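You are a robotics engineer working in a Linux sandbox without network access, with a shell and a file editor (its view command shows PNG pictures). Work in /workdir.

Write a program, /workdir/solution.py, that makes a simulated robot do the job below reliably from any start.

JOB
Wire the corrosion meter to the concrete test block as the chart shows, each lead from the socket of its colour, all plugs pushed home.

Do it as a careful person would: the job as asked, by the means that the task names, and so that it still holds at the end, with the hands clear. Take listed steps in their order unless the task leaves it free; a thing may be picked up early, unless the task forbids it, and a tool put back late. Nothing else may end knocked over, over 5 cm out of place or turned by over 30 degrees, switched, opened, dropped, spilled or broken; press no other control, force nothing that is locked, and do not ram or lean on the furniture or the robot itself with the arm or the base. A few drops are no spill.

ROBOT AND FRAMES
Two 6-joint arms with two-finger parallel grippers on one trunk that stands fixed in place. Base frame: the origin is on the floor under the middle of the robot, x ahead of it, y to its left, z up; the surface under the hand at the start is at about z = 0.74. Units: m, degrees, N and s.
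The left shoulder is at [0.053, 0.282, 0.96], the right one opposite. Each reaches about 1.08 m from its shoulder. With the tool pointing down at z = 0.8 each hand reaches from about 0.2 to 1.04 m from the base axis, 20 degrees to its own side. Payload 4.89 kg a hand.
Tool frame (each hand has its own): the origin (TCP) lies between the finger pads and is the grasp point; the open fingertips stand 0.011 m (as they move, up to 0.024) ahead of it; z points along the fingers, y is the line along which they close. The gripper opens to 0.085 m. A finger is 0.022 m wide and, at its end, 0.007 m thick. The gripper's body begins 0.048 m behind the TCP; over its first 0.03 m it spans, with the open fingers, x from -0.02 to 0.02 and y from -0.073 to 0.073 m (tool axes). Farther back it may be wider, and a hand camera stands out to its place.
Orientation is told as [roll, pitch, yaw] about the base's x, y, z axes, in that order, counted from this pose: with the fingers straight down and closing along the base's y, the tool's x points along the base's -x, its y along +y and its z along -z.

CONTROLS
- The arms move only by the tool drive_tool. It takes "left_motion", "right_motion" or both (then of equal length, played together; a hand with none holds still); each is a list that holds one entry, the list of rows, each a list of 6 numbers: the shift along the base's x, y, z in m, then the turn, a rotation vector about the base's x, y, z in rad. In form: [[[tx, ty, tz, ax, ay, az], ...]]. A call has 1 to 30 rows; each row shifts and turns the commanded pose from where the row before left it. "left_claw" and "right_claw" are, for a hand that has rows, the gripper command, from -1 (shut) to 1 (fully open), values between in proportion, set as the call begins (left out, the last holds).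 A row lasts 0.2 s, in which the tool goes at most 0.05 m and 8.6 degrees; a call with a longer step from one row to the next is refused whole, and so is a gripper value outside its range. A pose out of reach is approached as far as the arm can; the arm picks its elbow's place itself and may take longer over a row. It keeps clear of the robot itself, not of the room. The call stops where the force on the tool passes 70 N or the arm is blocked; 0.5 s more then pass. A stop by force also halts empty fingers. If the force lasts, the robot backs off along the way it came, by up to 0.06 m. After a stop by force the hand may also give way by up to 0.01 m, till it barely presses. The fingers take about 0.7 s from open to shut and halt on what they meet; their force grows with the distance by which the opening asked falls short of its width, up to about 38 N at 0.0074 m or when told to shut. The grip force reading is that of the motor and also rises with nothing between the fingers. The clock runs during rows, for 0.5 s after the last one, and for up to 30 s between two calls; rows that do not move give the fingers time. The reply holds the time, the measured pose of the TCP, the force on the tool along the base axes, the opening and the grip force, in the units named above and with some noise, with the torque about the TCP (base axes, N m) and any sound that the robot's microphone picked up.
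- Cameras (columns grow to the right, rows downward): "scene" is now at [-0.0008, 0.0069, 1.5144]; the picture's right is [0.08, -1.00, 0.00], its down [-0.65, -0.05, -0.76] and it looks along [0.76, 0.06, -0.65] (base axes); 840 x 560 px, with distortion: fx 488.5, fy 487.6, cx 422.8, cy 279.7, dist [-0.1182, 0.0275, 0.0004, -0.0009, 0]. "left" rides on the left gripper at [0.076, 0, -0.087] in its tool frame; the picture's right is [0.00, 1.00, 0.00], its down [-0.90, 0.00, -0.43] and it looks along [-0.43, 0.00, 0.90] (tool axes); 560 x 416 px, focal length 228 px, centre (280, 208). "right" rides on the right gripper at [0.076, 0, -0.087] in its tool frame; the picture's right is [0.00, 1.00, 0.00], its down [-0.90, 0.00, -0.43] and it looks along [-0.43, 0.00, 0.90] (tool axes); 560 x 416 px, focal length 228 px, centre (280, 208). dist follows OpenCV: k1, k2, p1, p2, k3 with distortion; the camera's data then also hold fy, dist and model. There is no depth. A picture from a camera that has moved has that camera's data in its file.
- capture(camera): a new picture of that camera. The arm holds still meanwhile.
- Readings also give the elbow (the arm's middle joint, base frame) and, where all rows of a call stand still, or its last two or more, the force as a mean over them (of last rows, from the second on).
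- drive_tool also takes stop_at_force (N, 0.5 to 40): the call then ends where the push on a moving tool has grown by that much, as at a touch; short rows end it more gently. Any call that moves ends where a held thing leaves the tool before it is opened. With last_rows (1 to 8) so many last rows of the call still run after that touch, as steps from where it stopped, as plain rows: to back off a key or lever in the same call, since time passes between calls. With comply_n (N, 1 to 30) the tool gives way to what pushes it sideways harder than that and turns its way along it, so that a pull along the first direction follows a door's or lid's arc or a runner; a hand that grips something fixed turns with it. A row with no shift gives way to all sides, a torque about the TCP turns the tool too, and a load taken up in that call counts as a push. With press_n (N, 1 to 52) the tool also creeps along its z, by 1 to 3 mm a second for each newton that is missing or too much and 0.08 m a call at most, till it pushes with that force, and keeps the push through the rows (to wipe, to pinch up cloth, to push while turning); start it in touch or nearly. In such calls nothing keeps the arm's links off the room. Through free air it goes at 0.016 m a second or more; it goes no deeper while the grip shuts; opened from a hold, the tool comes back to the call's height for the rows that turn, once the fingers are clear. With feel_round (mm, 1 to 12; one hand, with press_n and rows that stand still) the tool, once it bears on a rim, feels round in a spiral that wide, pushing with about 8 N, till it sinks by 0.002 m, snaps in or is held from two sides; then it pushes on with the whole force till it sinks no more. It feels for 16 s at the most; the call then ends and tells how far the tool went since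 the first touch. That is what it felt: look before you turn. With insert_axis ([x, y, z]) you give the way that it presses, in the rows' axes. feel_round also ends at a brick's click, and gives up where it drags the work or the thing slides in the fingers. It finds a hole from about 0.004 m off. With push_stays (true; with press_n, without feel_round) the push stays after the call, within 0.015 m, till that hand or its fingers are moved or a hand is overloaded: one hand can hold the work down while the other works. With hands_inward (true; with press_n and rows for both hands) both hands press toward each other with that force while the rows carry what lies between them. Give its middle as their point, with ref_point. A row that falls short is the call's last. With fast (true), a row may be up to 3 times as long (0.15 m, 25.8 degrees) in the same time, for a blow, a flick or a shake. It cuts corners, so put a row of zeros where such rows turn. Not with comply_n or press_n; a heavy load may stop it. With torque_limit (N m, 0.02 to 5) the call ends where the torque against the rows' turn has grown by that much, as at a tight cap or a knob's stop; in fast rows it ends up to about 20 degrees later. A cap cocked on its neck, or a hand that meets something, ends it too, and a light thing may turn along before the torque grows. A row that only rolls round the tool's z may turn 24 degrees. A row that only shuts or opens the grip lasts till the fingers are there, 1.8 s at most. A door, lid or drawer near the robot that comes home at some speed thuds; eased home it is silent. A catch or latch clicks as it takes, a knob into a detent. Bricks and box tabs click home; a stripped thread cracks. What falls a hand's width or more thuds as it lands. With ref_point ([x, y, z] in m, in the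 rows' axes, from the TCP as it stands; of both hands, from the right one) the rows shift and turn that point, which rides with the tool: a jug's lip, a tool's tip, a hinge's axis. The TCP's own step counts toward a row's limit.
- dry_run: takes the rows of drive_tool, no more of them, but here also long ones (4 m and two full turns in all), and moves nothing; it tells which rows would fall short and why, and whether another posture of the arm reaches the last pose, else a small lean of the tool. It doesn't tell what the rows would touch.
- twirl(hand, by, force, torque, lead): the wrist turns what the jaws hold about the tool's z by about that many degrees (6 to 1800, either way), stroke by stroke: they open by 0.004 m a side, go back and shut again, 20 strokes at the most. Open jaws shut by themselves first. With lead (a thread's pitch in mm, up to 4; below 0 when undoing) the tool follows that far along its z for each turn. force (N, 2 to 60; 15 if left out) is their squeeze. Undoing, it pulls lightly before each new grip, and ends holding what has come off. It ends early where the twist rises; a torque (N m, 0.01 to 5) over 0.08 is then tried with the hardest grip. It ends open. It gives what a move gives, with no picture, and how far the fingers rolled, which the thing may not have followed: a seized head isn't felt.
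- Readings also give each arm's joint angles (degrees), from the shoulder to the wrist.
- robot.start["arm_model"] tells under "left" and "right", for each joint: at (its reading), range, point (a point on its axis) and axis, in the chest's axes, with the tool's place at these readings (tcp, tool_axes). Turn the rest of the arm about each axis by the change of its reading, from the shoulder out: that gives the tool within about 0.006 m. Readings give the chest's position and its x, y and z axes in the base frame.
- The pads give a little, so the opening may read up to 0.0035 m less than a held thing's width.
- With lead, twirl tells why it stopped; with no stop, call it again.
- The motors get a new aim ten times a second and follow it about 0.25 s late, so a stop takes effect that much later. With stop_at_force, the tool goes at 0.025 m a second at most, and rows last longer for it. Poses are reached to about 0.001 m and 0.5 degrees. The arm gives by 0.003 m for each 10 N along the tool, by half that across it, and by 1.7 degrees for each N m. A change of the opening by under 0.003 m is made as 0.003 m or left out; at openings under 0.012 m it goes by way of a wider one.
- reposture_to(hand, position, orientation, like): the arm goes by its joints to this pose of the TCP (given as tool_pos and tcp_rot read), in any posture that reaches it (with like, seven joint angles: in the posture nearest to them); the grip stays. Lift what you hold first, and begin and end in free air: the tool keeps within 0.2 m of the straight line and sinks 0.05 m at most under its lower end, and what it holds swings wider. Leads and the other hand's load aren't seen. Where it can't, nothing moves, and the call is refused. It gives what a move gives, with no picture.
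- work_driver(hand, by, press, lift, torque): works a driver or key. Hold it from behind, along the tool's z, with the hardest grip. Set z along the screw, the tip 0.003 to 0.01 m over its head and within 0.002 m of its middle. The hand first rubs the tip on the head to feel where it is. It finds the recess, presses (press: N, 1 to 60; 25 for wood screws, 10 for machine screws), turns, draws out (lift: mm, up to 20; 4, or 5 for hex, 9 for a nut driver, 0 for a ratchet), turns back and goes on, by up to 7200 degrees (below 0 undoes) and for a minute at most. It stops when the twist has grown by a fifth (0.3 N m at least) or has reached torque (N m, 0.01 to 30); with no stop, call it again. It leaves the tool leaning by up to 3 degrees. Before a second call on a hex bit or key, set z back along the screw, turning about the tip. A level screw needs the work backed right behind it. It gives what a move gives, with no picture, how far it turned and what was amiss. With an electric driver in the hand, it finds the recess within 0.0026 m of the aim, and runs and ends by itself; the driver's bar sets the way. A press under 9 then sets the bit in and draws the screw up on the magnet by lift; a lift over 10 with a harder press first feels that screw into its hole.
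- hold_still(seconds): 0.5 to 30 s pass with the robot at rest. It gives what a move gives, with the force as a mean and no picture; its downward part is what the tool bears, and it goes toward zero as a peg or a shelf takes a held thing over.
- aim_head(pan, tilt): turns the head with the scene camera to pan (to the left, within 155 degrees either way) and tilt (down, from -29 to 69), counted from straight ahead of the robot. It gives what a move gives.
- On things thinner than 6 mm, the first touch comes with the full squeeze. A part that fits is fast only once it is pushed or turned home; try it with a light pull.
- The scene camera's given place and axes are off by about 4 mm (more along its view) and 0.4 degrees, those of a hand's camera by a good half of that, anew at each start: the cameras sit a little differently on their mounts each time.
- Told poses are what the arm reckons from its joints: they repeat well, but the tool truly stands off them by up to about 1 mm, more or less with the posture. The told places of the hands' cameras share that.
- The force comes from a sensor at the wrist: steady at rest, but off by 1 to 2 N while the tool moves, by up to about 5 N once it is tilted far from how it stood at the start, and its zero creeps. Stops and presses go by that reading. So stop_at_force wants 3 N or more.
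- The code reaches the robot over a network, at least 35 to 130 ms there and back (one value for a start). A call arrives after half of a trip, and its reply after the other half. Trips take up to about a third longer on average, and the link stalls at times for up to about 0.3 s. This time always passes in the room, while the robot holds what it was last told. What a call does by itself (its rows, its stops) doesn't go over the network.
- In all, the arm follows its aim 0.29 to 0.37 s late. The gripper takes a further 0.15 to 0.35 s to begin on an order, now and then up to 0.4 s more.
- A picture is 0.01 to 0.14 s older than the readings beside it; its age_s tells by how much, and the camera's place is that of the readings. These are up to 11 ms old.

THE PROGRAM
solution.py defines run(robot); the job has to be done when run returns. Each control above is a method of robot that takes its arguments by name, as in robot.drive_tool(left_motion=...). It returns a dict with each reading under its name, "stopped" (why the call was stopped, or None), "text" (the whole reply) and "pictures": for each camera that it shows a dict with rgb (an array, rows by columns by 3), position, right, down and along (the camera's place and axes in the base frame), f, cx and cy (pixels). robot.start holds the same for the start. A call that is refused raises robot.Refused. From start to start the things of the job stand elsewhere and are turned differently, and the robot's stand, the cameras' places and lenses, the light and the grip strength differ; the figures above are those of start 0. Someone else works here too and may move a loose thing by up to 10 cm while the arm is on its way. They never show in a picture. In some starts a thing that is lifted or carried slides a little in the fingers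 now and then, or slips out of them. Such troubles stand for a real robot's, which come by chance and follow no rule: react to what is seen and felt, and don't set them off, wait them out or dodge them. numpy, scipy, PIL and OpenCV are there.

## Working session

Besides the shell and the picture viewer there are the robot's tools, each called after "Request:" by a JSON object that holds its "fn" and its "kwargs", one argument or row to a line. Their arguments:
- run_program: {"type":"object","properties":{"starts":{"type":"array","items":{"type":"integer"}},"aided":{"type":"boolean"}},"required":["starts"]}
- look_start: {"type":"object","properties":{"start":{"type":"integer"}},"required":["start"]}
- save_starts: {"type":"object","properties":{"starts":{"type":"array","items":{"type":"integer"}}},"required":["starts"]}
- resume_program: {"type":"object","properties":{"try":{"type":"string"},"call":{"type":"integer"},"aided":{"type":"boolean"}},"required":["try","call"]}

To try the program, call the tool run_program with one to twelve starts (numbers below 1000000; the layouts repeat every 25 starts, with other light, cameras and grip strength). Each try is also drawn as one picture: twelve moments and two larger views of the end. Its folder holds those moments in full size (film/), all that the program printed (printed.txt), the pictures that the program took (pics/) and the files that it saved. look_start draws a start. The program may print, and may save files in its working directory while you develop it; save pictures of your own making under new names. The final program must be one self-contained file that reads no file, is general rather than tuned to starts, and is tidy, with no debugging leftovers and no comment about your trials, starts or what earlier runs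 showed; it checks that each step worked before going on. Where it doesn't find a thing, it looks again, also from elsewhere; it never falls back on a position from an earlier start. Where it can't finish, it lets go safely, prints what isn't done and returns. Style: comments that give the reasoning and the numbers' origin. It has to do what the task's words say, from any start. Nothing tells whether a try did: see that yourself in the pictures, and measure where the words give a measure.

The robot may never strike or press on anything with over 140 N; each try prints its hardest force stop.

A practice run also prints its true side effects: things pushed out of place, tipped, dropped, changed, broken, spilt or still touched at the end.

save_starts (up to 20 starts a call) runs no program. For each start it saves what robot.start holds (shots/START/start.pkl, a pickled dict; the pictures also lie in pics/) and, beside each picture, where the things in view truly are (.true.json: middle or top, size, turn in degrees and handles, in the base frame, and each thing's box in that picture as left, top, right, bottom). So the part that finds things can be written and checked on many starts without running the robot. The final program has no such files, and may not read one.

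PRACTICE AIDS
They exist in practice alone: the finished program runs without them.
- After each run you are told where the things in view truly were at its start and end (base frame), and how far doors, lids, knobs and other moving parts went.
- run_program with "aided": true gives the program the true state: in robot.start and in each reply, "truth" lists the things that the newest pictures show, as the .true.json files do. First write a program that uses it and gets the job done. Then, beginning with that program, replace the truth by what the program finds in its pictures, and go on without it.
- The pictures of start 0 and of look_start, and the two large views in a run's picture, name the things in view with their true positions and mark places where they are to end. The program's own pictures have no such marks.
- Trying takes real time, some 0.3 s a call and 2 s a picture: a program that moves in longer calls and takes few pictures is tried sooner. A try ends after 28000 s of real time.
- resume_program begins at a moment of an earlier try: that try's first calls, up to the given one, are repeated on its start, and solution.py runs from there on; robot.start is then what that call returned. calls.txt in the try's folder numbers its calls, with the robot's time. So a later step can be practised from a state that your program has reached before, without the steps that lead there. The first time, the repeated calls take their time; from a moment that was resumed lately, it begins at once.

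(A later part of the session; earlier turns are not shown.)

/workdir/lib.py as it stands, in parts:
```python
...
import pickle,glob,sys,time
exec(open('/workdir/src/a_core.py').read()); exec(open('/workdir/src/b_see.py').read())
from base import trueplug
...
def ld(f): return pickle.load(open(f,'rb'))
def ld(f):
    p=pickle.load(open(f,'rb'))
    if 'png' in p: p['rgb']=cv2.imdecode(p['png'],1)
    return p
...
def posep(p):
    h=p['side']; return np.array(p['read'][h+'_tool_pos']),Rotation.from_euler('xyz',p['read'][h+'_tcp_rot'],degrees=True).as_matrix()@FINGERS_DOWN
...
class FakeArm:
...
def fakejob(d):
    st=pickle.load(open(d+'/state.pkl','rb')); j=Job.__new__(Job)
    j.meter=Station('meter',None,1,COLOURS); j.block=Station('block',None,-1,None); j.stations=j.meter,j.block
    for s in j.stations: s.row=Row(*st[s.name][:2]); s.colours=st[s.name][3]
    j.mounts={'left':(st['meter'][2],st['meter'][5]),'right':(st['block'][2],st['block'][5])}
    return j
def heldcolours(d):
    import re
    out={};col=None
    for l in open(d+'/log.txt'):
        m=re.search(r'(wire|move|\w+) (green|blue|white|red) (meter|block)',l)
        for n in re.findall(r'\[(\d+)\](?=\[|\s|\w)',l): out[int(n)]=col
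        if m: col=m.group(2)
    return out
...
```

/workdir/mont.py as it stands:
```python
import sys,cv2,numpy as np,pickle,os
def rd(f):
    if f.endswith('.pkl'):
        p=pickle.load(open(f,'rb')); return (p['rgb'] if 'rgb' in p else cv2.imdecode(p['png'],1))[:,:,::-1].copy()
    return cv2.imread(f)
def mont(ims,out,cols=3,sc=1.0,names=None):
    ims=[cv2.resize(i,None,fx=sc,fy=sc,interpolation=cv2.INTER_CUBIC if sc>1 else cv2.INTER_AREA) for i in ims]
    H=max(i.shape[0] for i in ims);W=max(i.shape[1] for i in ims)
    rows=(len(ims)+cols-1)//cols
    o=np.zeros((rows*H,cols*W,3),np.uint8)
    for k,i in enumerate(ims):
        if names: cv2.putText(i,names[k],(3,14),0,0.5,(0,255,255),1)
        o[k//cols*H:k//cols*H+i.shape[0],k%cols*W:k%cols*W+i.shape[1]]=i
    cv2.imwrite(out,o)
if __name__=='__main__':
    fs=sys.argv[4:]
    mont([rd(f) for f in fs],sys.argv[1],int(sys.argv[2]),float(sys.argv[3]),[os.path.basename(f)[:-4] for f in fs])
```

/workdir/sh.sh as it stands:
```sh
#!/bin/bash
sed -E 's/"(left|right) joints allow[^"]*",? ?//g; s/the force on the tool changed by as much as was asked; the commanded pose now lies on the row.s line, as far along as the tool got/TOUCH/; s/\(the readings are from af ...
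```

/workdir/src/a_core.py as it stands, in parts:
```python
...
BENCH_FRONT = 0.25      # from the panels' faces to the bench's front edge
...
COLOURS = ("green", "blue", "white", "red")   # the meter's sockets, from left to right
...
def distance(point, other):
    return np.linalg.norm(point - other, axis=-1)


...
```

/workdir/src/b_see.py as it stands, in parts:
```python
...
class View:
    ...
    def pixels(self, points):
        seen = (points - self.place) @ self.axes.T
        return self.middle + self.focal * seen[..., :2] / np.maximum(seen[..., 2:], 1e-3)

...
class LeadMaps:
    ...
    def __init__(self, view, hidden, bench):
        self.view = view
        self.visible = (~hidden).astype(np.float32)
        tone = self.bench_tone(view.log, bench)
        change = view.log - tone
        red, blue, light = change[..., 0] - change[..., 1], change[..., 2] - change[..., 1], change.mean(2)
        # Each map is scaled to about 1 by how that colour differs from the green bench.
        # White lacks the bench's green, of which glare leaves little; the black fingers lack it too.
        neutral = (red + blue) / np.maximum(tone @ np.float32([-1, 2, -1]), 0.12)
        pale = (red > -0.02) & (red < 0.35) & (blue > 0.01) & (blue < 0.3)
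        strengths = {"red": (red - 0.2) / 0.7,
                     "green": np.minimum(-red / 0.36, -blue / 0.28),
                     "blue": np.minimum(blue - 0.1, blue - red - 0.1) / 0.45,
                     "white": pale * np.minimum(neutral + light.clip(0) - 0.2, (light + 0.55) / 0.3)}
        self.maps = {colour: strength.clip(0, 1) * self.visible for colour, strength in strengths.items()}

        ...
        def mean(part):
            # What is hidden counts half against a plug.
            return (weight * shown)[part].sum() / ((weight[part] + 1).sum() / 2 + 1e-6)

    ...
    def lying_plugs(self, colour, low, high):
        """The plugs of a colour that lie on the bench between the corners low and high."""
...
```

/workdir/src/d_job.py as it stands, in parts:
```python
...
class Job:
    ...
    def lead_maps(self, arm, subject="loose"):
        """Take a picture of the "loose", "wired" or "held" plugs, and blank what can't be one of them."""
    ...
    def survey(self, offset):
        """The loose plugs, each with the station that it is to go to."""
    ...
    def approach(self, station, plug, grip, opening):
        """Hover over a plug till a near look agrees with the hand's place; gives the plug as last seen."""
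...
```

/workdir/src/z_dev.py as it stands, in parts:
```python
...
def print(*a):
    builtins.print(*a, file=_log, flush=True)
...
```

View /workdir/v/a.png

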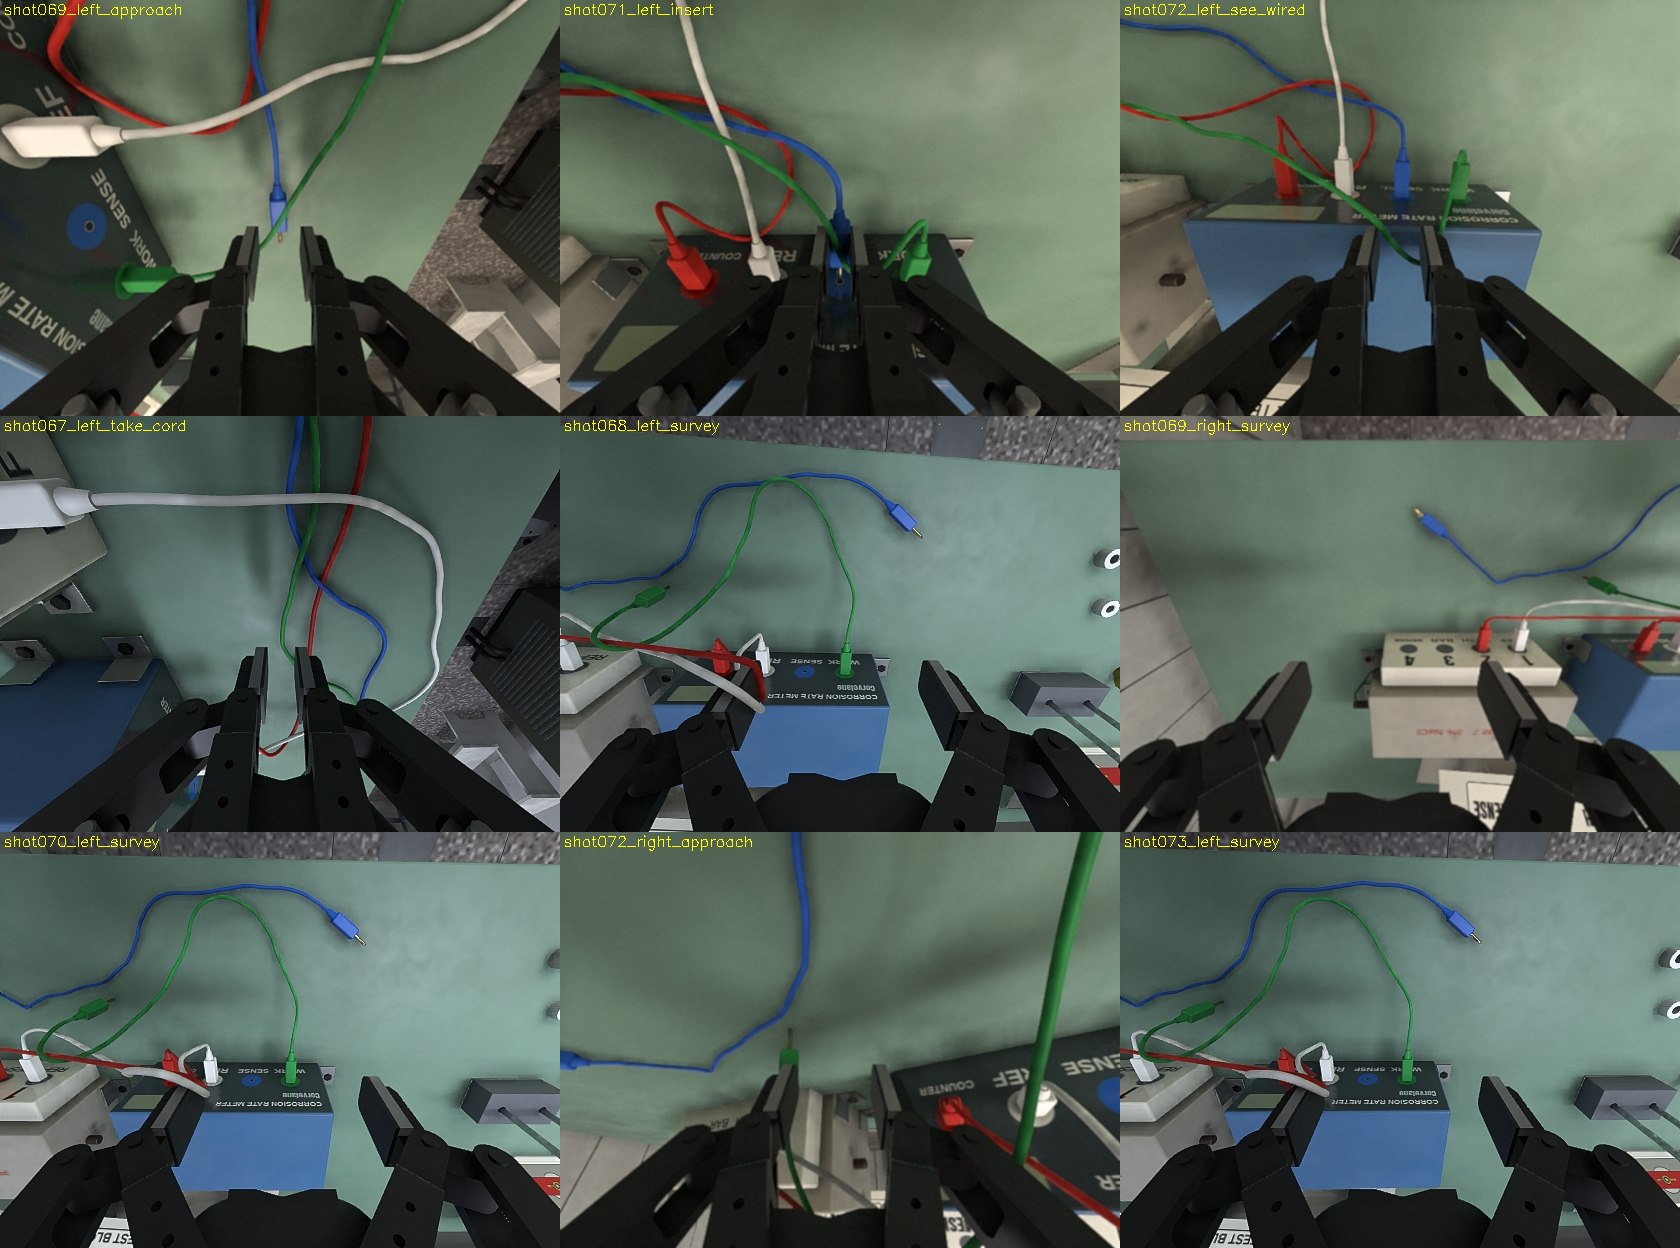

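```bash
cd /workdir && sed -n '/wire blue block/,$p' runs/012_start1011/log.txt | grep -v 'gap ' | cut -c1-140; echo ----; sed -n '/wire green block/,/tug/p' runs/012_start4002/log.txt | head -14| cut -c1-140; echo ----; grep -v -E 'gap |push |probe' runs/012_start2014/log.txt | cut -c1-140; echo; grep -A4 'wire white meter' runs/012_start9008/log.txt; grep -B5 -A9 AGAIN runs/012_start2[14]/log.txt | cut -d- -f2- | cut -c1-120
```

```text
[61][62]wire blue block [ 0.722 -0.212] -93 s0.69 CROSSED of 1
[63]   hover [ 0.7217 -0.2152] -94 s1.00 CROSSED
   short 0.0002 width 0.0132
   SNAG [ 2.1  3.6 -2.3] 0.0127
[64][65]tug blue block [ 0.722 -0.22 ] -75 s0.85 CROSSED of 1
   spot [0.657 0.004 0.742] 112 end [ 0.722 -0.22   0.746] of 127
[66]   spot [0.635 0.038 0.742] 126 end [ 0.722 -0.22   0.746] of 113
[67]   short 0.0001 width 0.0019
[68][69]wire blue block [ 0.672 -0.101] -71 s1.00  of 1
[70]   hover [ 0.6714 -0.0997] -71 s0.98 
   short -0.0005 width 0.0137
   SNAG [-0.2 -0.3 -0.7] 0.0137
[71][72]wire blue block [ 0.674 -0.102] -69 s0.80  of 1
[73][74][75]tug blue block [ 0.675 -0.102] -69 s0.81  of 1
   spot [ 0.662 -0.04   0.742] 126 end [ 0.675 -0.102  0.746] of 110
[76]   short 0.0004 width 0.0024
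[77][78]wire blue block [ 0.637 -0.109] 25 s0.80  of 1
[79]   hover [ 0.638  -0.1042] 20 s0.73 
   short 0.0008 width 0.0127
[80]   hold [-0.3  0.3  0.4 -4.6] [ 0.3  0.3  0.  -5.3] s0.93 MOVED 
[81]   probe True [3.8 0.  0. ] [-2.1 -0.4 -1. ]
   push 20 True [21.2  0.2 -1.3] [-1.8 -1.1 -3.5]
   push 34 True [21.3  0.2 -1.1] [-33.3  -3.1  -0.5]
All eight plugs are home.
END t 591.6 calls 323 [['blue', 'green', 'red', 'white'], ['blue', 'green', 'red', 'white']]
----
[58][59]wire green block [ 0.746 -0.213] -90 s0.99  of 3
[60]   hover [ 0.7451 -0.2132] -91 s0.98 
   short 0.0001 width 0.0131
   SNAG [-0.8  1.4 -0.3] 0.0131
[61][62]wire green block [ 0.75  -0.217] -88 s0.98  of 3
[63]   hover [ 0.7502 -0.2174] -88 s0.92 
   short 0.0000 width 0.0131
   SNAG [-0.3  0.3 -0.3] 0.0131
[64][65]tug green block [ 0.757 -0.221] -89 s0.85  of 3
[90][91]wire green block [ 0.825 -0.073] -20 s0.98  of 1
[92]   hover [ 0.8249 -0.073 ] -20 s0.94 
   short -0.0007 width 0.0128
[93]   hold [ 0.8 -0.2 -0.8  3.1] [-0.6 -0.2 -0.1  4.1] s0.97 MOVED 
[94]   probe False [-0.2 -0.1 -0.5] [-0.3  0.5 -0.7]
----
[0][1][2][3][4][5]block [ 0.8704 -0.1832  0.79  ] 0.2 [ 2.5  0.2  1.2 -3.4  1.9 -1.1] 0.15
[6][7][8][9][10][11]meter [0.8695 0.1368 0.79  ] 0.11 [-0.6 -0.1  4.2 -2.3  1.8  0.8] 0.13
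[12]chart 0.67 Row(centre=array([1.08551475, 0.06      , 0.898     ]), yaw=-2, pitch=0.084) [np.float64(1.75), np.float64(1.39)]
[13][14]move blue meter [0.801 0.291] 88 s0.96  of 8
[15]   hover [0.8014 0.2914] 88 s0.99 
   short -0.0003 width 0.032
[16][17]move blue block [ 0.817 -0.28 ] -90 s0.99  of 8
[18]   hover [ 0.8197 -0.2798] -89 s0.98 
   short 0.0009 width 0.032
[19][20]wire white meter [0.648 0.374] 92 s0.97  of 8
[21][22][23]wire red block [ 0.812 -0.367] -81 s1.00  of 8
[24]   hover [ 0.8113 -0.3681] -82 s1.00 
   short 0.0003 width 0.0128
[25]   hold [-0.1  0.4  0.4 -1. ] [ 0.3  0.4  0.1 -1.3] s0.85  
[28][29]wire red meter [0.786 0.199] 84 s0.84  of 7
[30]   hover [0.785 0.199] 83 s0.78 
   short -0.0002 width 0.0128
[31]   hold [ 1.5  0.5 -0.6 -1.1] [-0.3  0.5 -0.1 -0.4] s0.69  CROSSED
[34][35]wire green meter [0.745 0.349] 85 s0.92  of 4
[36]   hover [0.7454 0.3495] 85 s0.90 
   short -0.0008 width 0.0131
[37]   hold [ 1.8  0.7 -1.2  1. ] [ 0.   0.7 -0.  -1.6] s0.86  
[40][41]wire green block [ 0.7   -0.223] -95 s0.98  of 4
[42]   hover [ 0.7011 -0.2235] -94 s0.98 
   short -0.0001 width 0.0128
[43]   hold [ 1.   0.2 -0.2 -0.1] [0.2 0.2 0.1 0.5] s0.76  
[46][47]wire white block [ 0.663 -0.203] -89 s1.00  of 3
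[48]   hover [ 0.6647 -0.2045] -88 s1.00 
   short 0.0006 width 0.0128
[49]   hold [ 3.1  0.5 -2.4  3.4] [ 0.7  0.5  0.2 -1.7] s0.51  
[52][53]wire blue block [ 0.752 -0.28 ] -110 s1.00  of 1
[54]   hover [ 0.7538 -0.2808] -111 s1.00 
   short -0.0006 width 0.0128
[55]   hold [ 0.7  0.4  0.2 -0.6] [ 0.7  0.4  0.2 -0.6] s0.84  
[58][59]move blue meter [0.857 0.142] 104 s0.96  of 2
[60][61][62]move blue meter [0.857 0.142] 105 s0.90  of 2
[63][64][65]tug blue meter [0.857 0.143] 103 s0.98  of 2
   spot [0.806 0.07  0.742] -139 end [0.857 0.143 0.746] of 68
[66]   spot [0.833 0.008 0.742] -164 end [0.857 0.143 0.746] of 49
[67]   spot [0.792 0.004 0.742] 173 end [0.857 0.143 0.746] of 11
[68]   short 0.0023 width 0.0
[69][70]move blue meter [0.858 0.148] 99 s0.93  of 1
[71][72][73]move blue meter [0.859 0.147] 98 s0.92  of 2
[74][75][76]tug blue meter [0.858 0.148] 99 s0.96  of 2
   spot [0.804 0.067 0.742] -135 end [0.858 0.148 0.746] of 77
[77]   spot [0.833 0.017 0.742] -163 end [0.858 0.148 0.746] of 40
[78]   spot [0.793 0.012 0.742] 176 end [0.858 0.148 0.746] of 4
[79]   short 0.0002 width 0.002
[80][81]wire white meter [0.654 0.307] 92 s1.00  of 2
[82]   hover [0.6536 0.308 ] 92 s0.98 
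   short 0.0003 width 0.0128
[83]   hold [ 1.9  0.8 -2.5  5.8] [ 0.2  0.8  0.  -2.4] s0.42  
[86][87]wire blue meter [0.795 0.07 ] 59 s0.99  of 1
[88]   hover [0.7967 0.0764] 52 s0.88 
   short 0.0064
[89][90]move blue meter [0.801 0.078] 76 s0.95  of 1
[91]   hover [0.8059 0.0821] 91 s0.96 
   short 0.0002 width 0.0
[92][93]tug blue meter [0.828 0.091] 54 s0.83 CROSSED of 1
   spot [ 0.686 -0.03   0.742] 170 end [0.828 0.091 0.746] of 39
[94]   short 0.0012 width 0.002
[95][96]wire blue meter [0.77  0.037] 70 s0.99  of 1
[97]   hover [0.7702 0.0391] 70 s0.98 
   short -0.0005 width 0.0131
[98]   hold [ 3.4  0.7  0.5 -2.1] [ 2.7  0.7  0.9 -2.4] s0.79  
All eight plugs are home.
END t 612.5 calls 366 [['blue', 'green', 'red', 'white'], ['blue', 'green', 'red', 'white']]

[37][38]wire white meter [0.645 0.15 ] 91 s0.87  of 5
[39]   hover [0.6461 0.1517] 91 s0.85 
   short 0.0008 width 0.0135
[40]   hold [ 1.4 -0.7 -0.7  9. ] [ 1.2 -0.7  0.4  2.6] s0.67  
[41]   probe True [ 2.3 -0.2  1. ] [-3.8  1.5  0.7]
--
[43][44]wire white meter [0.653 0.16 ] 73 s0.99  of 5
[45]   hover [0.6536 0.1596] 73 s0.95 
   short 0.0001 width 0.0129
[46]   hold [ 1.8 -0.6 -1.8  4.8] [ 0.4 -0.6  0.1 -1.5] s0.47  
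[47]   probe True [ 3.2 -0.5  0.1] [-0.5  0.4 -0.4]
   push 34 True [17.8  0.1  0.7] [-5.  -0.8  1.2]
[66]   gap red [2.4 0.1] s0.70
   gap blue [ 0.5 -0. ] s0.62
   gap white [-0.2  0.6] s0.73
   gap green [-0.4 -0.1] s0.43
runs/012_start21/log.txt:   AGAIN red
   short 0.0003 width 0.0132
   push 20 False [15.7  0.2 -0.2] [-1.9 -1.3  0.1]
   push 28 False [15.8  0.1 -0.4] [-3.7 -2.1  0.3]
   push 34 False [16.   0.1 -0.7] [-4.4 -1.7  0.4]
   push 40 False [17.6 -0.1 -0.3] [-2.5 -2.2  2.2]
[67]   gap red [0.6 0.5] s0.65
   gap blue [0.8 0. ] s0.77
   gap white [-0.6  1. ] s0.70
   gap green [0.8 0.2] s0.47
-
   gap white [ 1.3 -0.1] s0.82
[64]   gap green [0.8 0.2] s0.79
   gap blue [0.7 0.2] s0.80
   gap red [0.9 0.2] s0.82
   gap white [1.5 0.2] s0.82
runs/012_start24/log.txt:   AGAIN white
   short -0.0011 width 0.0127
   push 20 False [17.8 -0.4 -0.4] [-1.4  0.2  0.5]
   push 28 False [17.9 -0.4 -0.7] [-3.7 -0.9  0.5]
   push 34 False [18.4 -0.4 -0.5] [-3.9 -1.1  2.7]
   push 40 False [19.5 -0.6 -0.6] [-37.4   5.3   6.7]
[65]   gap green [0.8 0.3] s0.79
   gap blue [0.8 0.3] s0.80
   gap red [0.8 0.3] s0.80
   gap white [1.5 0.3] s0.82
runs/012_start24/log.txt:   AGAIN white
   short 0.0002 width 0.0133
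   push 20 False [16.2 -0.2  0. ] [-0.8 -0.5  0.2]
   push 28 False [16.6 -0.2  0. ] [-4.3 -0.5  1.3]
   push 34 False [17.1 -0.1  0.2] [-3.9 -1.3  2.6]
   push 40 False [18.5 -0.6  0. ] [-38.4   5.    7. ]
[66]   gap green [1.1 0.2] s0.81
   gap blue [0.6 0.3] s0.80
   gap red [0.7 0.2] s0.80
   gap white [1.4 0.2] s0.82
```

```bash
cd /workdir && sed -n '/shot 60 /,/shot 64 /p' runs/012_start4002/detail.txt | ./sh.sh; sed -n '/shot 63 /,/shot 64 /p;/shot 70 /,/shot 71 /p' runs/012_start1011/detail.txt | ./sh.sh; d=runs/012_start2014; e=runs/012_start4002;  python3 mont.py v/a.png 3 1.0 $d/shot019*.pkl $d/shot021*.pkl $d/shot034*.pkl $d/shot035*.pkl $d/shot030*.pkl $d/shot031*.pkl $e/shot059*.pkl $e/shot060*.pkl $e/shot063*.pkl
```

```text
225 shot 60 approach
226 r 405.5 {} [0.7455, -0.1999, 0.787] [-0.6, -13.3, -90.4] [-0.5, 1.2, 0.8] 0.0237 0.0 []
227 r 407.2 {'stop_at_force': 6} [0.7448, -0.2054, 0.7701] [0.3, -12.6, -91.1] [-0.4, 0.7, 0.7] 0.0237 0.0 []
228 r 408.7 {'right_claw': -1.0} [0.7449, -0.2053, 0.7705] [0.3, -12.6, -91.0] [0.0, 0.5, 2.0] 0.0131 38.7 []
229 r 412.4 {'stop_at_force': 8} [0.7448, -0.2064, 0.8408] [0.3, -12.6, -91.1] [-0.6, 1.0, -0.1] 0.0131 38.7 []
230 r 416.8 {'stop_at_force': 8} [0.7514, -0.2077, 0.8367] [-2.2, -4.7, -37.1] [-0.8, 1.4, -0.3] 0.0131 39.1 ["stopped in row 19 (right hand): TOUCH"]
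231 r 421.5 {'stop_at_force': 8} [0.7457, -0.2053, 0.841] [0.9, -12.2, -90.9] [-0.5, 0.2, 0.5] 0.0131 39.0 []
232 r 425.4 {'stop_at_force': 4} [0.746, -0.2055, 0.7708] [0.9, -12.2, -90.9] [-0.3, 0.4, 0.9] 0.0131 38.6 []
233 r 426.7 {'right_claw': -0.43529411764705883} [0.746, -0.2055, 0.7708] [0.9, -12.2, -90.9] [-0.5, 0.3, 0.5] 0.024 0.1 []
234 r 428.3 {} [0.7455, -0.2056, 0.9104] [0.9, -12.1, -90.9] [-1.2, 1.1, -0.3] 0.024 0.0 []
235 r 431.6 {'right_claw': 1.0} [0.7754, -0.2753, 0.98] [0.1, 0.0, 0.3] [-0.7, 0.3, 0.4] 0.0851 0.1 []
236 shot 61 survey
237 shot 62 survey
238 r 437.4 {'right_claw': -0.43529411764705883} [0.7494, -0.1996, 0.9103] [-0.3, -12.9, -88.3] [-1.3, 0.7, 0.1] 0.0243 0.0 []
239 r 438.8 {} [0.7498, -0.1997, 0.8102] [-0.3, -12.9, -88.3] [-0.5, 0.5, 1.3] 0.0243 0.1 []
240 shot 63 approach
241 r 440.7 {} [0.7498, -0.2067, 0.7879] [-0.3, -12.9, -88.3] [-1.5, 1.3, 0.4] 0.0243 0.1 []
242 r 442.4 {'stop_at_force': 6} [0.7497, -0.2086, 0.7698] [0.3, -13.0, -88.0] [-0.8, 0.7, 0.3] 0.0243 0.0 []
243 r 443.9 {'right_claw': -1.0} [0.7498, -0.2086, 0.77] [0.3, -13.0, -88.0] [-2.4, 1.1, 0.3] 0.0131 37.9 []
244 r 447.5 {'stop_at_force': 8} [0.7497, -0.2081, 0.8394] [0.3, -13.1, -87.9] [-1.1, 1.2, -0.8] 0.0136 39.2 []
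245 r 452.2 {'stop_at_force': 8} [0.7542, -0.2075, 0.8358] [-2.3, -4.5, -31.8] [-0.3, 0.3, -0.3] 0.0131 39.2 ["stopped in row 21 (right hand): TOUCH"]
246 r 457.1 {'stop_at_force': 8} [0.7503, -0.2074, 0.8403] [-0.1, -13.0, -87.4] [-0.5, 0.5, -0.2] 0.0131 39.3 []
247 r 460.8 {'stop_at_force': 4} [0.7503, -0.2076, 0.7763] [-0.1, -13.0, -87.3] [-1.0, 0.2, 1.2] 0.0136 38.9 ["stopped in row 16 (right hand): TOUCH"]
248 r 462.1 {'right_claw': -0.43529411764705883} [0.7503, -0.2076, 0.7762] [-0.1, -13.0, -87.3] [-0.7, 0.1, 0.0] 0.024 0.0 []
249 r 463.8 {} [0.7501, -0.2077, 0.9098] [-0.1, -13.0, -87.3] [-1.3, 0.9, 0.2] 0.024 0.1 []
250 r 467.1 {'right_claw': 1.0} [0.7763, -0.2749, 0.9795] [0.0, -0.1, 0.2] [-1.1, 1.6, 0.1] 0.0848 0.1 []
251 shot 64 survey
227 shot 63 approach
228 r 403.1 {} [0.7226, -0.2028, 0.7882] [-0.3, -13.0, -93.2] [0.1, -0.2, 0.6] 0.024 0.3 []
229 r 404.8 {'stop_at_force': 6} [0.7217, -0.2066, 0.77] [-0.3, -13.0, -93.2] [-0.4, 0.0, 0.4] 0.024 0.0 []
230 r 406.3 {'right_claw': -1.0} [0.7217, -0.2066, 0.7701] [-0.3, -13.0, -93.7] [-0.7, -0.1, 0.9] 0.0132 37.7 []
231 r 410.0 {'stop_at_force': 8} [0.722, -0.2064, 0.8399] [-0.4, -13.0, -93.7] [0.1, -0.4, -1.6] 0.0132 37.5 []
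232 r 414.0 {'stop_at_force': 8} [0.7144, -0.257, 0.8374] [-2.4, -5.8, -44.7] [2.1, 3.6, -2.3] 0.0127 37.9 ["stopped in row 17 (right hand): TOUCH"]
233 r 418.3 {'stop_at_force': 8} [0.7218, -0.2048, 0.8405] [-0.1, -12.7, -93.5] [-0.1, -0.8, 0.0] 0.0132 37.7 []
234 r 422.2 {'stop_at_force': 4} [0.7222, -0.2048, 0.7703] [-0.1, -12.7, -93.4] [-0.3, -0.2, 0.9] 0.0127 37.9 []
235 r 423.5 {'right_claw': -0.43529411764705883} [0.7222, -0.2047, 0.7703] [-0.1, -12.7, -93.4] [-0.3, -0.2, 0.7] 0.024 0.2 []
236 r 425.2 {} [0.7222, -0.2045, 0.9105] [-0.1, -12.6, -93.4] [-0.2, 0.1, -0.7] 0.024 0.1 []
237 r 428.5 {'right_claw': 1.0} [0.727, -0.3246, 0.9805] [0.0, 0.1, -0.1] [-0.5, 0.4, -0.2] 0.0852 0.0 []
238 shot 64 survey
259 shot 70 approach
260 r 465.1 {} [0.6685, -0.0881, 0.7876] [0.2, -13.1, -71.3] [-0.3, -0.3, 0.6] 0.024 0.0 []
261 r 466.8 {'stop_at_force': 6} [0.6695, -0.0919, 0.7694] [0.2, -13.1, -71.3] [0.0, -0.4, 0.4] 0.024 0.0 []
262 r 468.3 {'right_claw': -1.0} [0.6696, -0.0916, 0.7705] [0.3, -13.1, -71.1] [-2.4, 0.8, 2.4] 0.0137 37.8 []
263 r 472.0 {'stop_at_force': 8} [0.6701, -0.0912, 0.8402] [0.2, -13.1, -71.3] [-0.1, -0.5, -0.2] 0.0137 38.0 []
264 r 481.4 {'stop_at_force': 8} [0.7045, -0.2993, 0.8353] [-0.3, -0.7, -3.1] [-0.2, -0.3, -0.7] 0.0137 37.5 ["stopped in row 25 (right hand): TOUCH"]
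265 r 490.7 {'stop_at_force': 8} [0.6702, -0.0896, 0.8402] [0.3, -13.2, -71.0] [-0.4, -0.9, 0.1] 0.0137 37.7 []
266 r 494.4 {'stop_at_force': 4} [0.6704, -0.0903, 0.773] [0.3, -13.2, -70.9] [-0.5, -1.5, 2.8] 0.0137 38.2 ["stopped in row 15 (right hand): TOUCH"]
267 r 495.7 {'right_claw': -0.43529411764705883} [0.6703, -0.0901, 0.7719] [0.3, -13.2, -70.9] [0.2, -0.7, 0.6] 0.024 0.1 []
268 r 497.4 {} [0.671, -0.0898, 0.9092] [0.3, -13.2, -70.9] [0.1, -0.2, -0.2] 0.024 0.1 []
269 r 500.3 {'right_claw': 1.0} [0.7262, -0.3251, 0.9784] [-0.1, -0.1, 0.0] [-0.7, 0.0, 0.1] 0.0852 0.0 []
270 shot 71 survey
```

View /workdir/v/a.png

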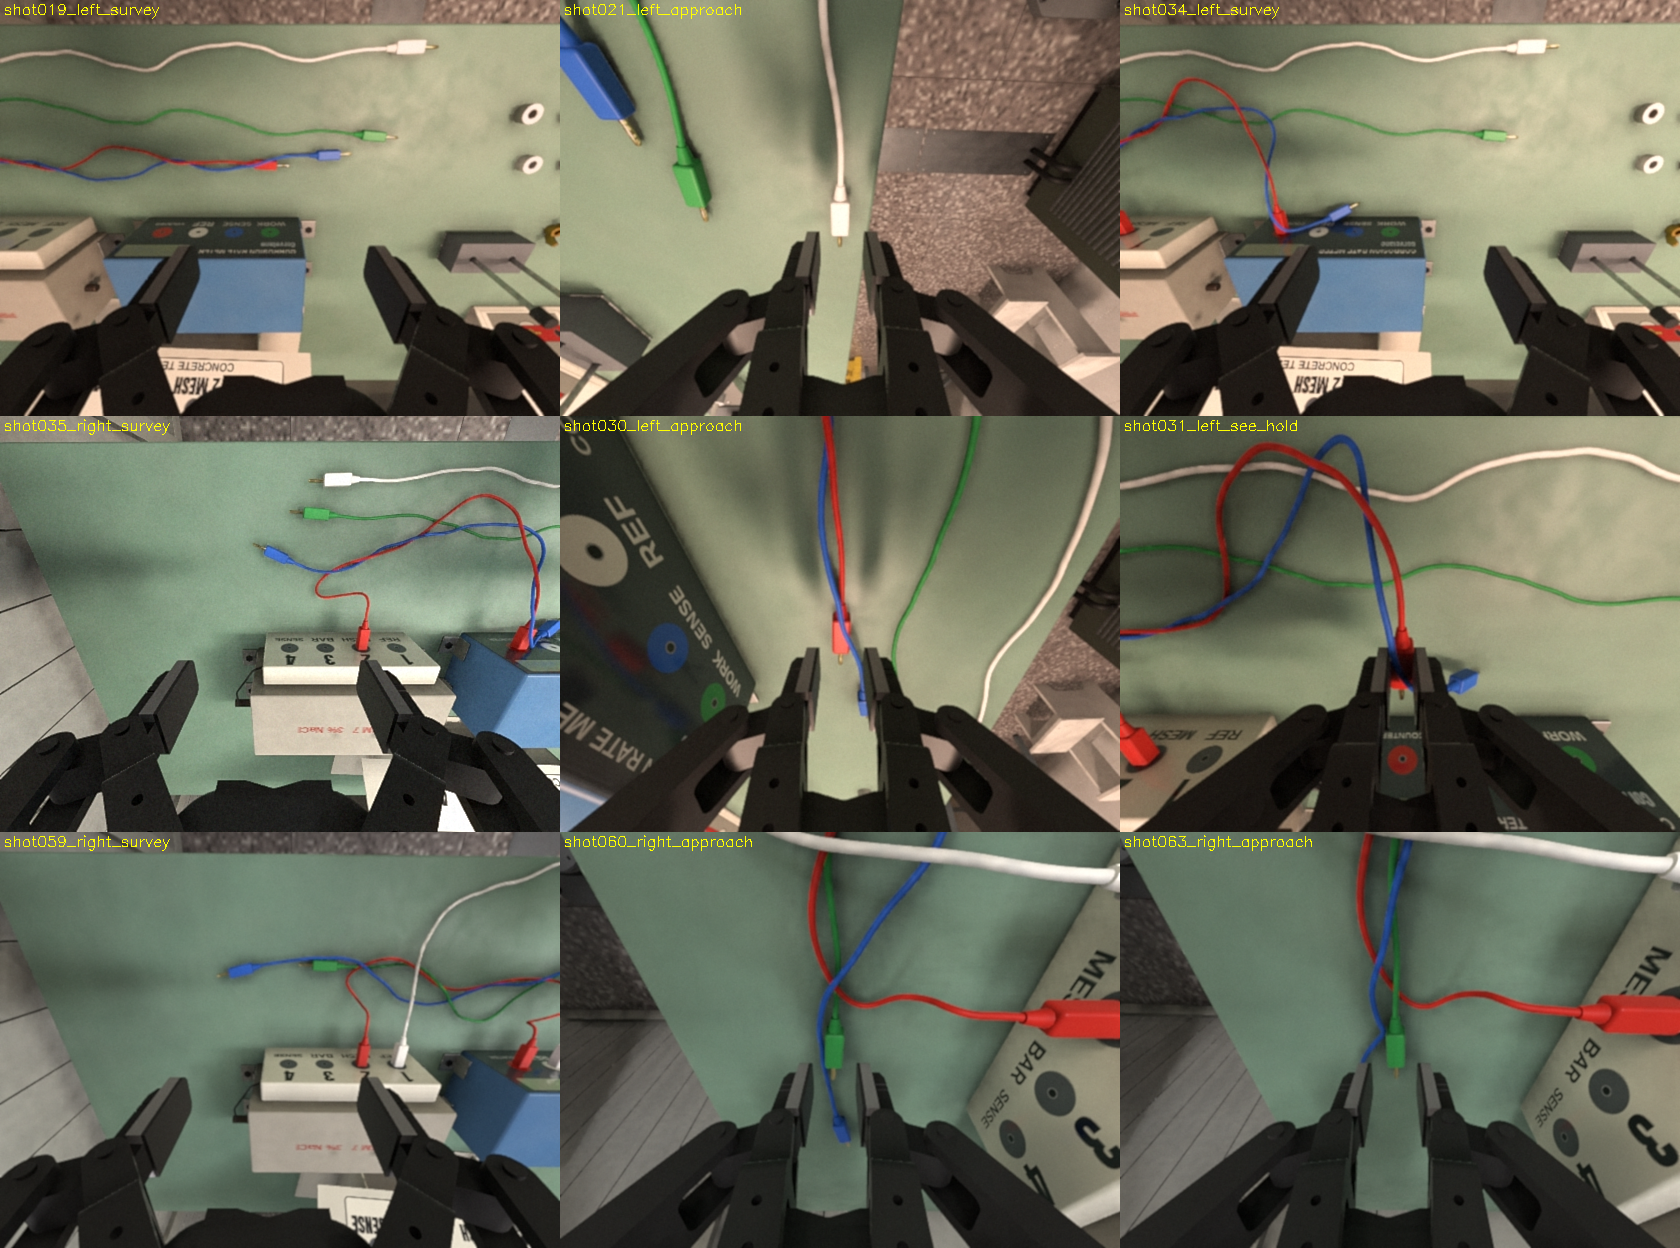

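```bash
cd /workdir && cat base.py | head -60; cat > t20.py <<'E'
from lib import *
d='runs/012_start2014'; j=fakejob(d)
ims=[]
for n,sub in (('019','loose'),('021','loose'),('034','loose'),('083','held'),('049','held'),('035','loose')):
    p=ld(glob.glob(f'{d}/shot{n}*')[0]); arm=FakeArm(p,j.mounts[p['side']])
    m=j.lead_maps(arm,sub)
    ims+= [p['rgb'][:,:,::-1].copy(), np.dstack([m.maps['white']*255]*3).astype(np.uint8)]
    for x in p['truth']:
        if x['name']=='banana plug':
            px=m.view.pixels(np.array(x['centre'])).astype(int)
            if 0<px[0]<560 and 0<px[1]<400 and p['rgb'][px[1],px[0]].min()>170: print(n,px,p['rgb'][px[1]-1:px[1]+2,px[0]-1:px[0]+2].mean((0,1)),p['rgb'][px[1]-25:px[1]-20,px[0]-40:px[0]-30].mean((0,1)),p['rgb'][px[1]+20:px[1]+25,px[0]-40:px[0]-30].mean((0,1)))
mont(ims,'v/a.png',4,0.8)
E
python3 t20.py
```

```text
import numpy as np, cv2, pickle
from scipy.spatial.transform import Rotation as Rot
R0=np.diag([-1.,1.,-1.])
def rot(yaw=0,tilt=0,roll=0):
    return (Rot.from_euler('z',yaw,degrees=True)*Rot.from_euler('y',-tilt,degrees=True)*Rot.from_euler('x',roll,degrees=True)).as_matrix()@R0
Z=[0]*6
class Bot:
    def __init__(s,robot):
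        s.r=robot; s.last=robot.start; s.n=0; s.aim={h:s.pose(h) for h in('left','right')}
    def pose(s,h):
        return np.array(s.last[h+'_tool_pos'],float), Rot.from_euler('xyz',s.last[h+'_tcp_rot'],degrees=True).as_matrix()@R0
    def call(s,name,**k):
        s.last=getattr(s.r,name)(**k)
        if s.last['stopped']: print('STOP',name,s.last['stopped'])
        extra=[l for l in s.last['text'].split('\n') if not l.startswith(('t:','left_','right_','chest','head','left joints','right joints'))]
        if extra and not s.last['stopped']: print('EXTRA',extra)
        return s.last
    def rows(s,h,rs,claw=None,**k):
        a={h+'_motion':[[list(map(float,r)) for r in rs]]}
        if claw is not None: a[h+'_claw']=claw
        s.call('drive_tool',**a,**k)
        p,R=s.aim[h]
        for r in rs: p=p+np.array(r[:3]); R=Rot.from_rotvec(r[3:]).as_matrix()@R
        s.aim[h]=s.pose(h) if s.last['stopped'] or 'press_n' in k else (p,R)
    def move(s,h,p,R=None,step=0.04,claw=None,settle=0,**k):
        p0,Ra=s.aim[h]
        if R is None: R=Ra
        d=np.array(p)-p0; rv=Rot.from_matrix(R@Ra.T).as_rotvec()
        n=int(max(1,np.ceil(np.linalg.norm(d)/step),np.ceil(np.degrees(np.linalg.norm(rv))/8)))
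        rows=[list(map(float,np.r_[d/n,rv/n]))]*n+[[0.]*6]*settle
        while rows:
            s.rows(h,rows[:30],claw,**k); rows=rows[30:]
            if s.last['stopped']: break
        return s.last
    def shot(s,c,tag=''):
        r=s.r.capture(camera=c)
        pic=dict(r['pictures'][c]); pic['read']={k:v for k,v in s.last.items() if k not in('pictures',)}; pic['truth']=r.get('truth')
        pickle.dump(pic,open(f'shot{s.n:03d}_{c}_{tag}.pkl','wb')); s.n+=1
        return pic
    def show(s,h,tag=''):
        l=s.last
        print(tag,'t',l['t'],l[h+'_tool_pos'],l[h+'_tcp_rot'],'F',l[h+'_wrist_force'],'T',l[h+'_torque'],'w',l[h+'_width'],l[h+'_gripper_force'])
def claw(w): return 2*w/0.085-1
def trueplug(truth,near):
    c=min((np.array(t['centre']) for t in truth if t['name']=='banana plug'),key=lambda c:np.linalg.norm(c[:2]-near[:2]))
    ends=[np.array(e) for t in truth if t['name']=='meter lead' for e in t['corners']]
    e=min(ends,key=lambda e:abs(np.linalg.norm(e-c)-0.028))
    d=c-e; return c,np.degrees(np.arctan2(d[1],d[0]))
def dirv(yaw): return np.array([np.cos(np.radians(yaw)),np.sin(np.radians(yaw)),0])
019 [410  48] [254.5556 241.3333 226.    ] [154.82 151.24 123.68] [185.82 178.68 146.72]
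021 [278 217] [255.     255.     240.2222] [192.08 187.92 153.36] [150.14 146.18 120.04]
034 [410  47] [254.3333 254.3333 244.7778] [159.14 153.2  126.1 ] [201.22 193.46 159.46]
083 [ 15 334] [230.3333 198.7778 174.    ] [168.66 173.14 137.66] [170.36 173.56 138.36]
035 [331  63] [254.2222 254.     252.8889] [146.62 169.26 144.04] [135.32 157.94 134.14]
```

View /workdir/v/a.png

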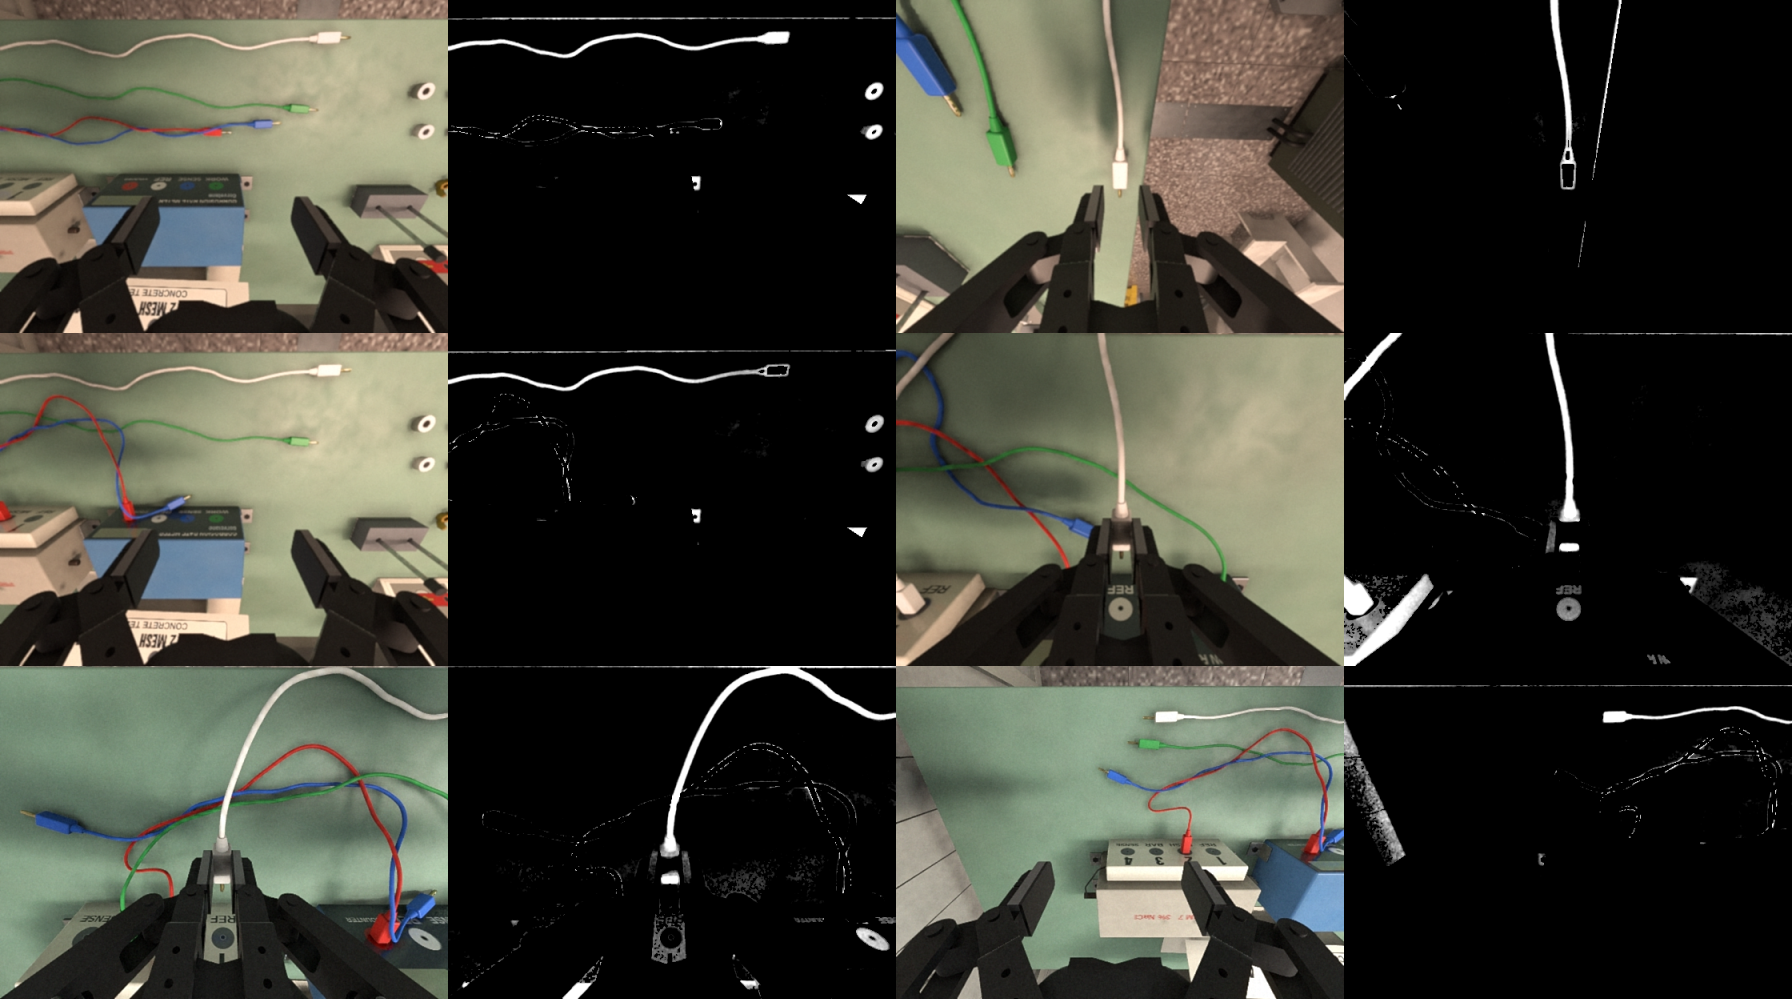

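```bash
cd /workdir && python3 - <<'E'
s=open('src/b_see.py').read()
a='''        strengths = {"red": (red - 0.2) / 0.7,
'''
b='''        white = pale * np.minimum(neutral + light.clip(0) - 0.2, (light + 0.55) / 0.3)
        # In strong light a white plug runs into the sensor's limit of 255, which takes its hue.
        clipped = (view.rgb.max(2) > 245) & (view.rgb.min(2) > 190)
        strengths = {"red": (red - 0.2) / 0.7,
'''
assert a in s
s=s.replace(a,b)
a='''"white": pale * np.minimum(neutral + light.clip(0) - 0.2, (light + 0.55) / 0.3)}'''
assert a in s
s=s.replace(a,'''"white": np.maximum(white, clipped * (light - 0.1) / 0.15)}''')
open('src/b_see.py','w').write(s)
E
cat > t21.py <<'E'
from lib import *
rows=[]
for d in sorted(glob.glob('runs/0[01]*')):
    for f in sorted(glob.glob(d+'/shot*survey.pkl'))[:2]:
        p=ld(f); b=p['rgb'][40:200].reshape(-1,3)
        m=np.median(b,0); rows.append((*m,np.percentile(b[:,1],90),np.log(m[0]/m[1]),np.log(m[2]/m[1])))
r=np.array(rows); print(len(r)); print(np.percentile(r,[0,2,10,50,90,98,100],axis=0))
E
python3 t21.py
```

```text
102
[[ 74.      89.      75.     103.      -0.2359  -0.242 ]
 [ 76.      91.      77.     105.04    -0.2131  -0.2335]
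 [ 90.1    104.2     86.     119.2     -0.1946  -0.2135]
 [114.5    132.     111.5    161.      -0.1436  -0.1649]
 [137.     158.9    135.     197.8     -0.0974  -0.1222]
 [148.     168.92   147.94   213.92    -0.0621  -0.0885]
 [157.     174.     154.     216.       0.      -0.0597]]
```

```bash
cd /workdir && cat > t22.py <<'E'
from lib import *
import multiprocessing as mp, random
cv2.setNumThreads(1)
VAR={'orig':None,'bright-warm':(185,0.02,-0.27),'bright-cool':(185,-0.26,-0.04),'dark-warm':(75,0.02,-0.27),'dark-cool':(75,-0.26,-0.04),'bright-green':(185,-0.25,-0.25),'bright-pink':(185,-0.03,-0.05)}
def recast(p,ref,var):
    if var is None: return p
    g,r,b=var; t=g*np.exp([r,0,b]); rgb=p['rgb'].astype(float)
    rgb=np.where(p['rgb'].min(2,keepdims=True)>235,rgb*0+np.maximum(ref*np.array([1.15,1,1.17])*1.8,255),rgb)
    return {**p,'rgb':(rgb*t/ref).clip(0,255).astype(np.uint8)}
def one(d):
    j=fakejob(d); out=[]; ref={}
    S=sorted(glob.glob(d+'/shot*survey.pkl'))[:2]
    for f in S:
        p=ld(f); ref[p['side']]=np.median(p['rgb'][40:200].reshape(-1,3),0)
    A=sorted(glob.glob(d+'/shot*approach.pkl'))[:6]; col=heldcolours(d)
    for f in S+A:
        p0=ld(f); st=j.meter if p0['side']=='left' else j.block
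        for name,var in VAR.items():
            p=recast(p0,ref[p0['side']],var); m=j.lead_maps(FakeArm(p,j.mounts[p['side']]))
            T=np.array([x['centre'] for x in p['truth'] if x['name']=='banana plug'])
            if 'survey' in f:
                reach=np.sort([-0.25*st.outward,0.42*st.outward]); low,high=st.row.centre[:2]+(-BENCH_FRONT,reach[0]),st.row.centre[:2]+(0.09,reach[1]); cs=COLOURS
            else:
                c=posep(p)[0][:2]; low,high=c-0.12,c+0.12; cs=[col[int(f.split('shot')[1][:3])]]
            for c in cs:
                P=m.lying_plugs(c,low,high)
                good=[q for q in P if distance(T[:,:2],q.centre[:2]).min()<0.009 and T[distance(T[:,:2],q.centre[:2]).argmin(),2]<0.76]
                bad=[q for q in P if distance(T[:,:2],q.centre[:2]).min()>0.012 and 'survey' in f]
                out.append((name,f,c,max([q.score for q in good],default=0),max([q.score for q in bad],default=0)))
    return out
if __name__=='__main__':
    D=sorted(glob.glob(sys.argv[1]))
    with mp.Pool(2) as P: R=sum(P.map(one,D),[])
    pickle.dump(R,open('v/t22.pkl','wb'))
    for name in VAR:
        for kind in ('survey','approach'):
            print(name,kind,*[f"{c}: miss {sum(r[3]<0.55 for r in R if r[0]==name and r[2]==c and kind in r[1])}/{sum(1 for r in R if r[0]==name and r[2]==c and kind in r[1])} fp {sum(r[4]>0.55 for r in R if r[0]==name and r[2]==c and kind in r[1])} |" for c in COLOURS])
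E
export OMP_NUM_THREADS=1; time python3 t22.py 'runs/012*'
```

```text
orig survey green: miss 0/24 fp 0 | blue: miss 0/24 fp 0 | white: miss 0/24 fp 0 | red: miss 0/24 fp 0 |
orig approach green: miss 0/5 fp 0 | blue: miss 0/18 fp 0 | white: miss 0/20 fp 0 | red: miss 0/29 fp 0 |
bright-warm survey green: miss 0/24 fp 0 | blue: miss 0/24 fp 0 | white: miss 19/24 fp 0 | red: miss 0/24 fp 0 |
bright-warm approach green: miss 0/5 fp 0 | blue: miss 0/18 fp 0 | white: miss 6/20 fp 0 | red: miss 0/29 fp 0 |
bright-cool survey green: miss 0/24 fp 0 | blue: miss 0/24 fp 0 | white: miss 0/24 fp 0 | red: miss 0/24 fp 0 |
bright-cool approach green: miss 0/5 fp 0 | blue: miss 0/18 fp 0 | white: miss 0/20 fp 0 | red: miss 0/29 fp 0 |
dark-warm survey green: miss 0/24 fp 0 | blue: miss 0/24 fp 0 | white: miss 0/24 fp 0 | red: miss 0/24 fp 0 |
dark-warm approach green: miss 0/5 fp 0 | blue: miss 0/18 fp 0 | white: miss 0/20 fp 0 | red: miss 0/29 fp 0 |
dark-cool survey green: miss 0/24 fp 0 | blue: miss 0/24 fp 0 | white: miss 0/24 fp 0 | red: miss 0/24 fp 0 |
dark-cool approach green: miss 0/5 fp 0 | blue: miss 0/18 fp 0 | white: miss 0/20 fp 0 | red: miss 0/29 fp 0 |
bright-green survey green: miss 0/24 fp 0 | blue: miss 0/24 fp 0 | white: miss 0/24 fp 0 | red: miss 0/24 fp 0 |
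bright-green approach green: miss 0/5 fp 0 | blue: miss 0/18 fp 0 | white: miss 0/20 fp 0 | red: miss 0/29 fp 0 |
bright-pink survey green: miss 0/24 fp 0 | blue: miss 0/24 fp 0 | white: miss 2/24 fp 2 | red: miss 0/24 fp 1 |
bright-pink approach green: miss 0/5 fp 0 | blue: miss 0/18 fp 0 | white: miss 2/20 fp 0 | red: miss 0/29 fp 0 |
real	5m33.922s
user	10m31.861s
sys	0m10.060s
```

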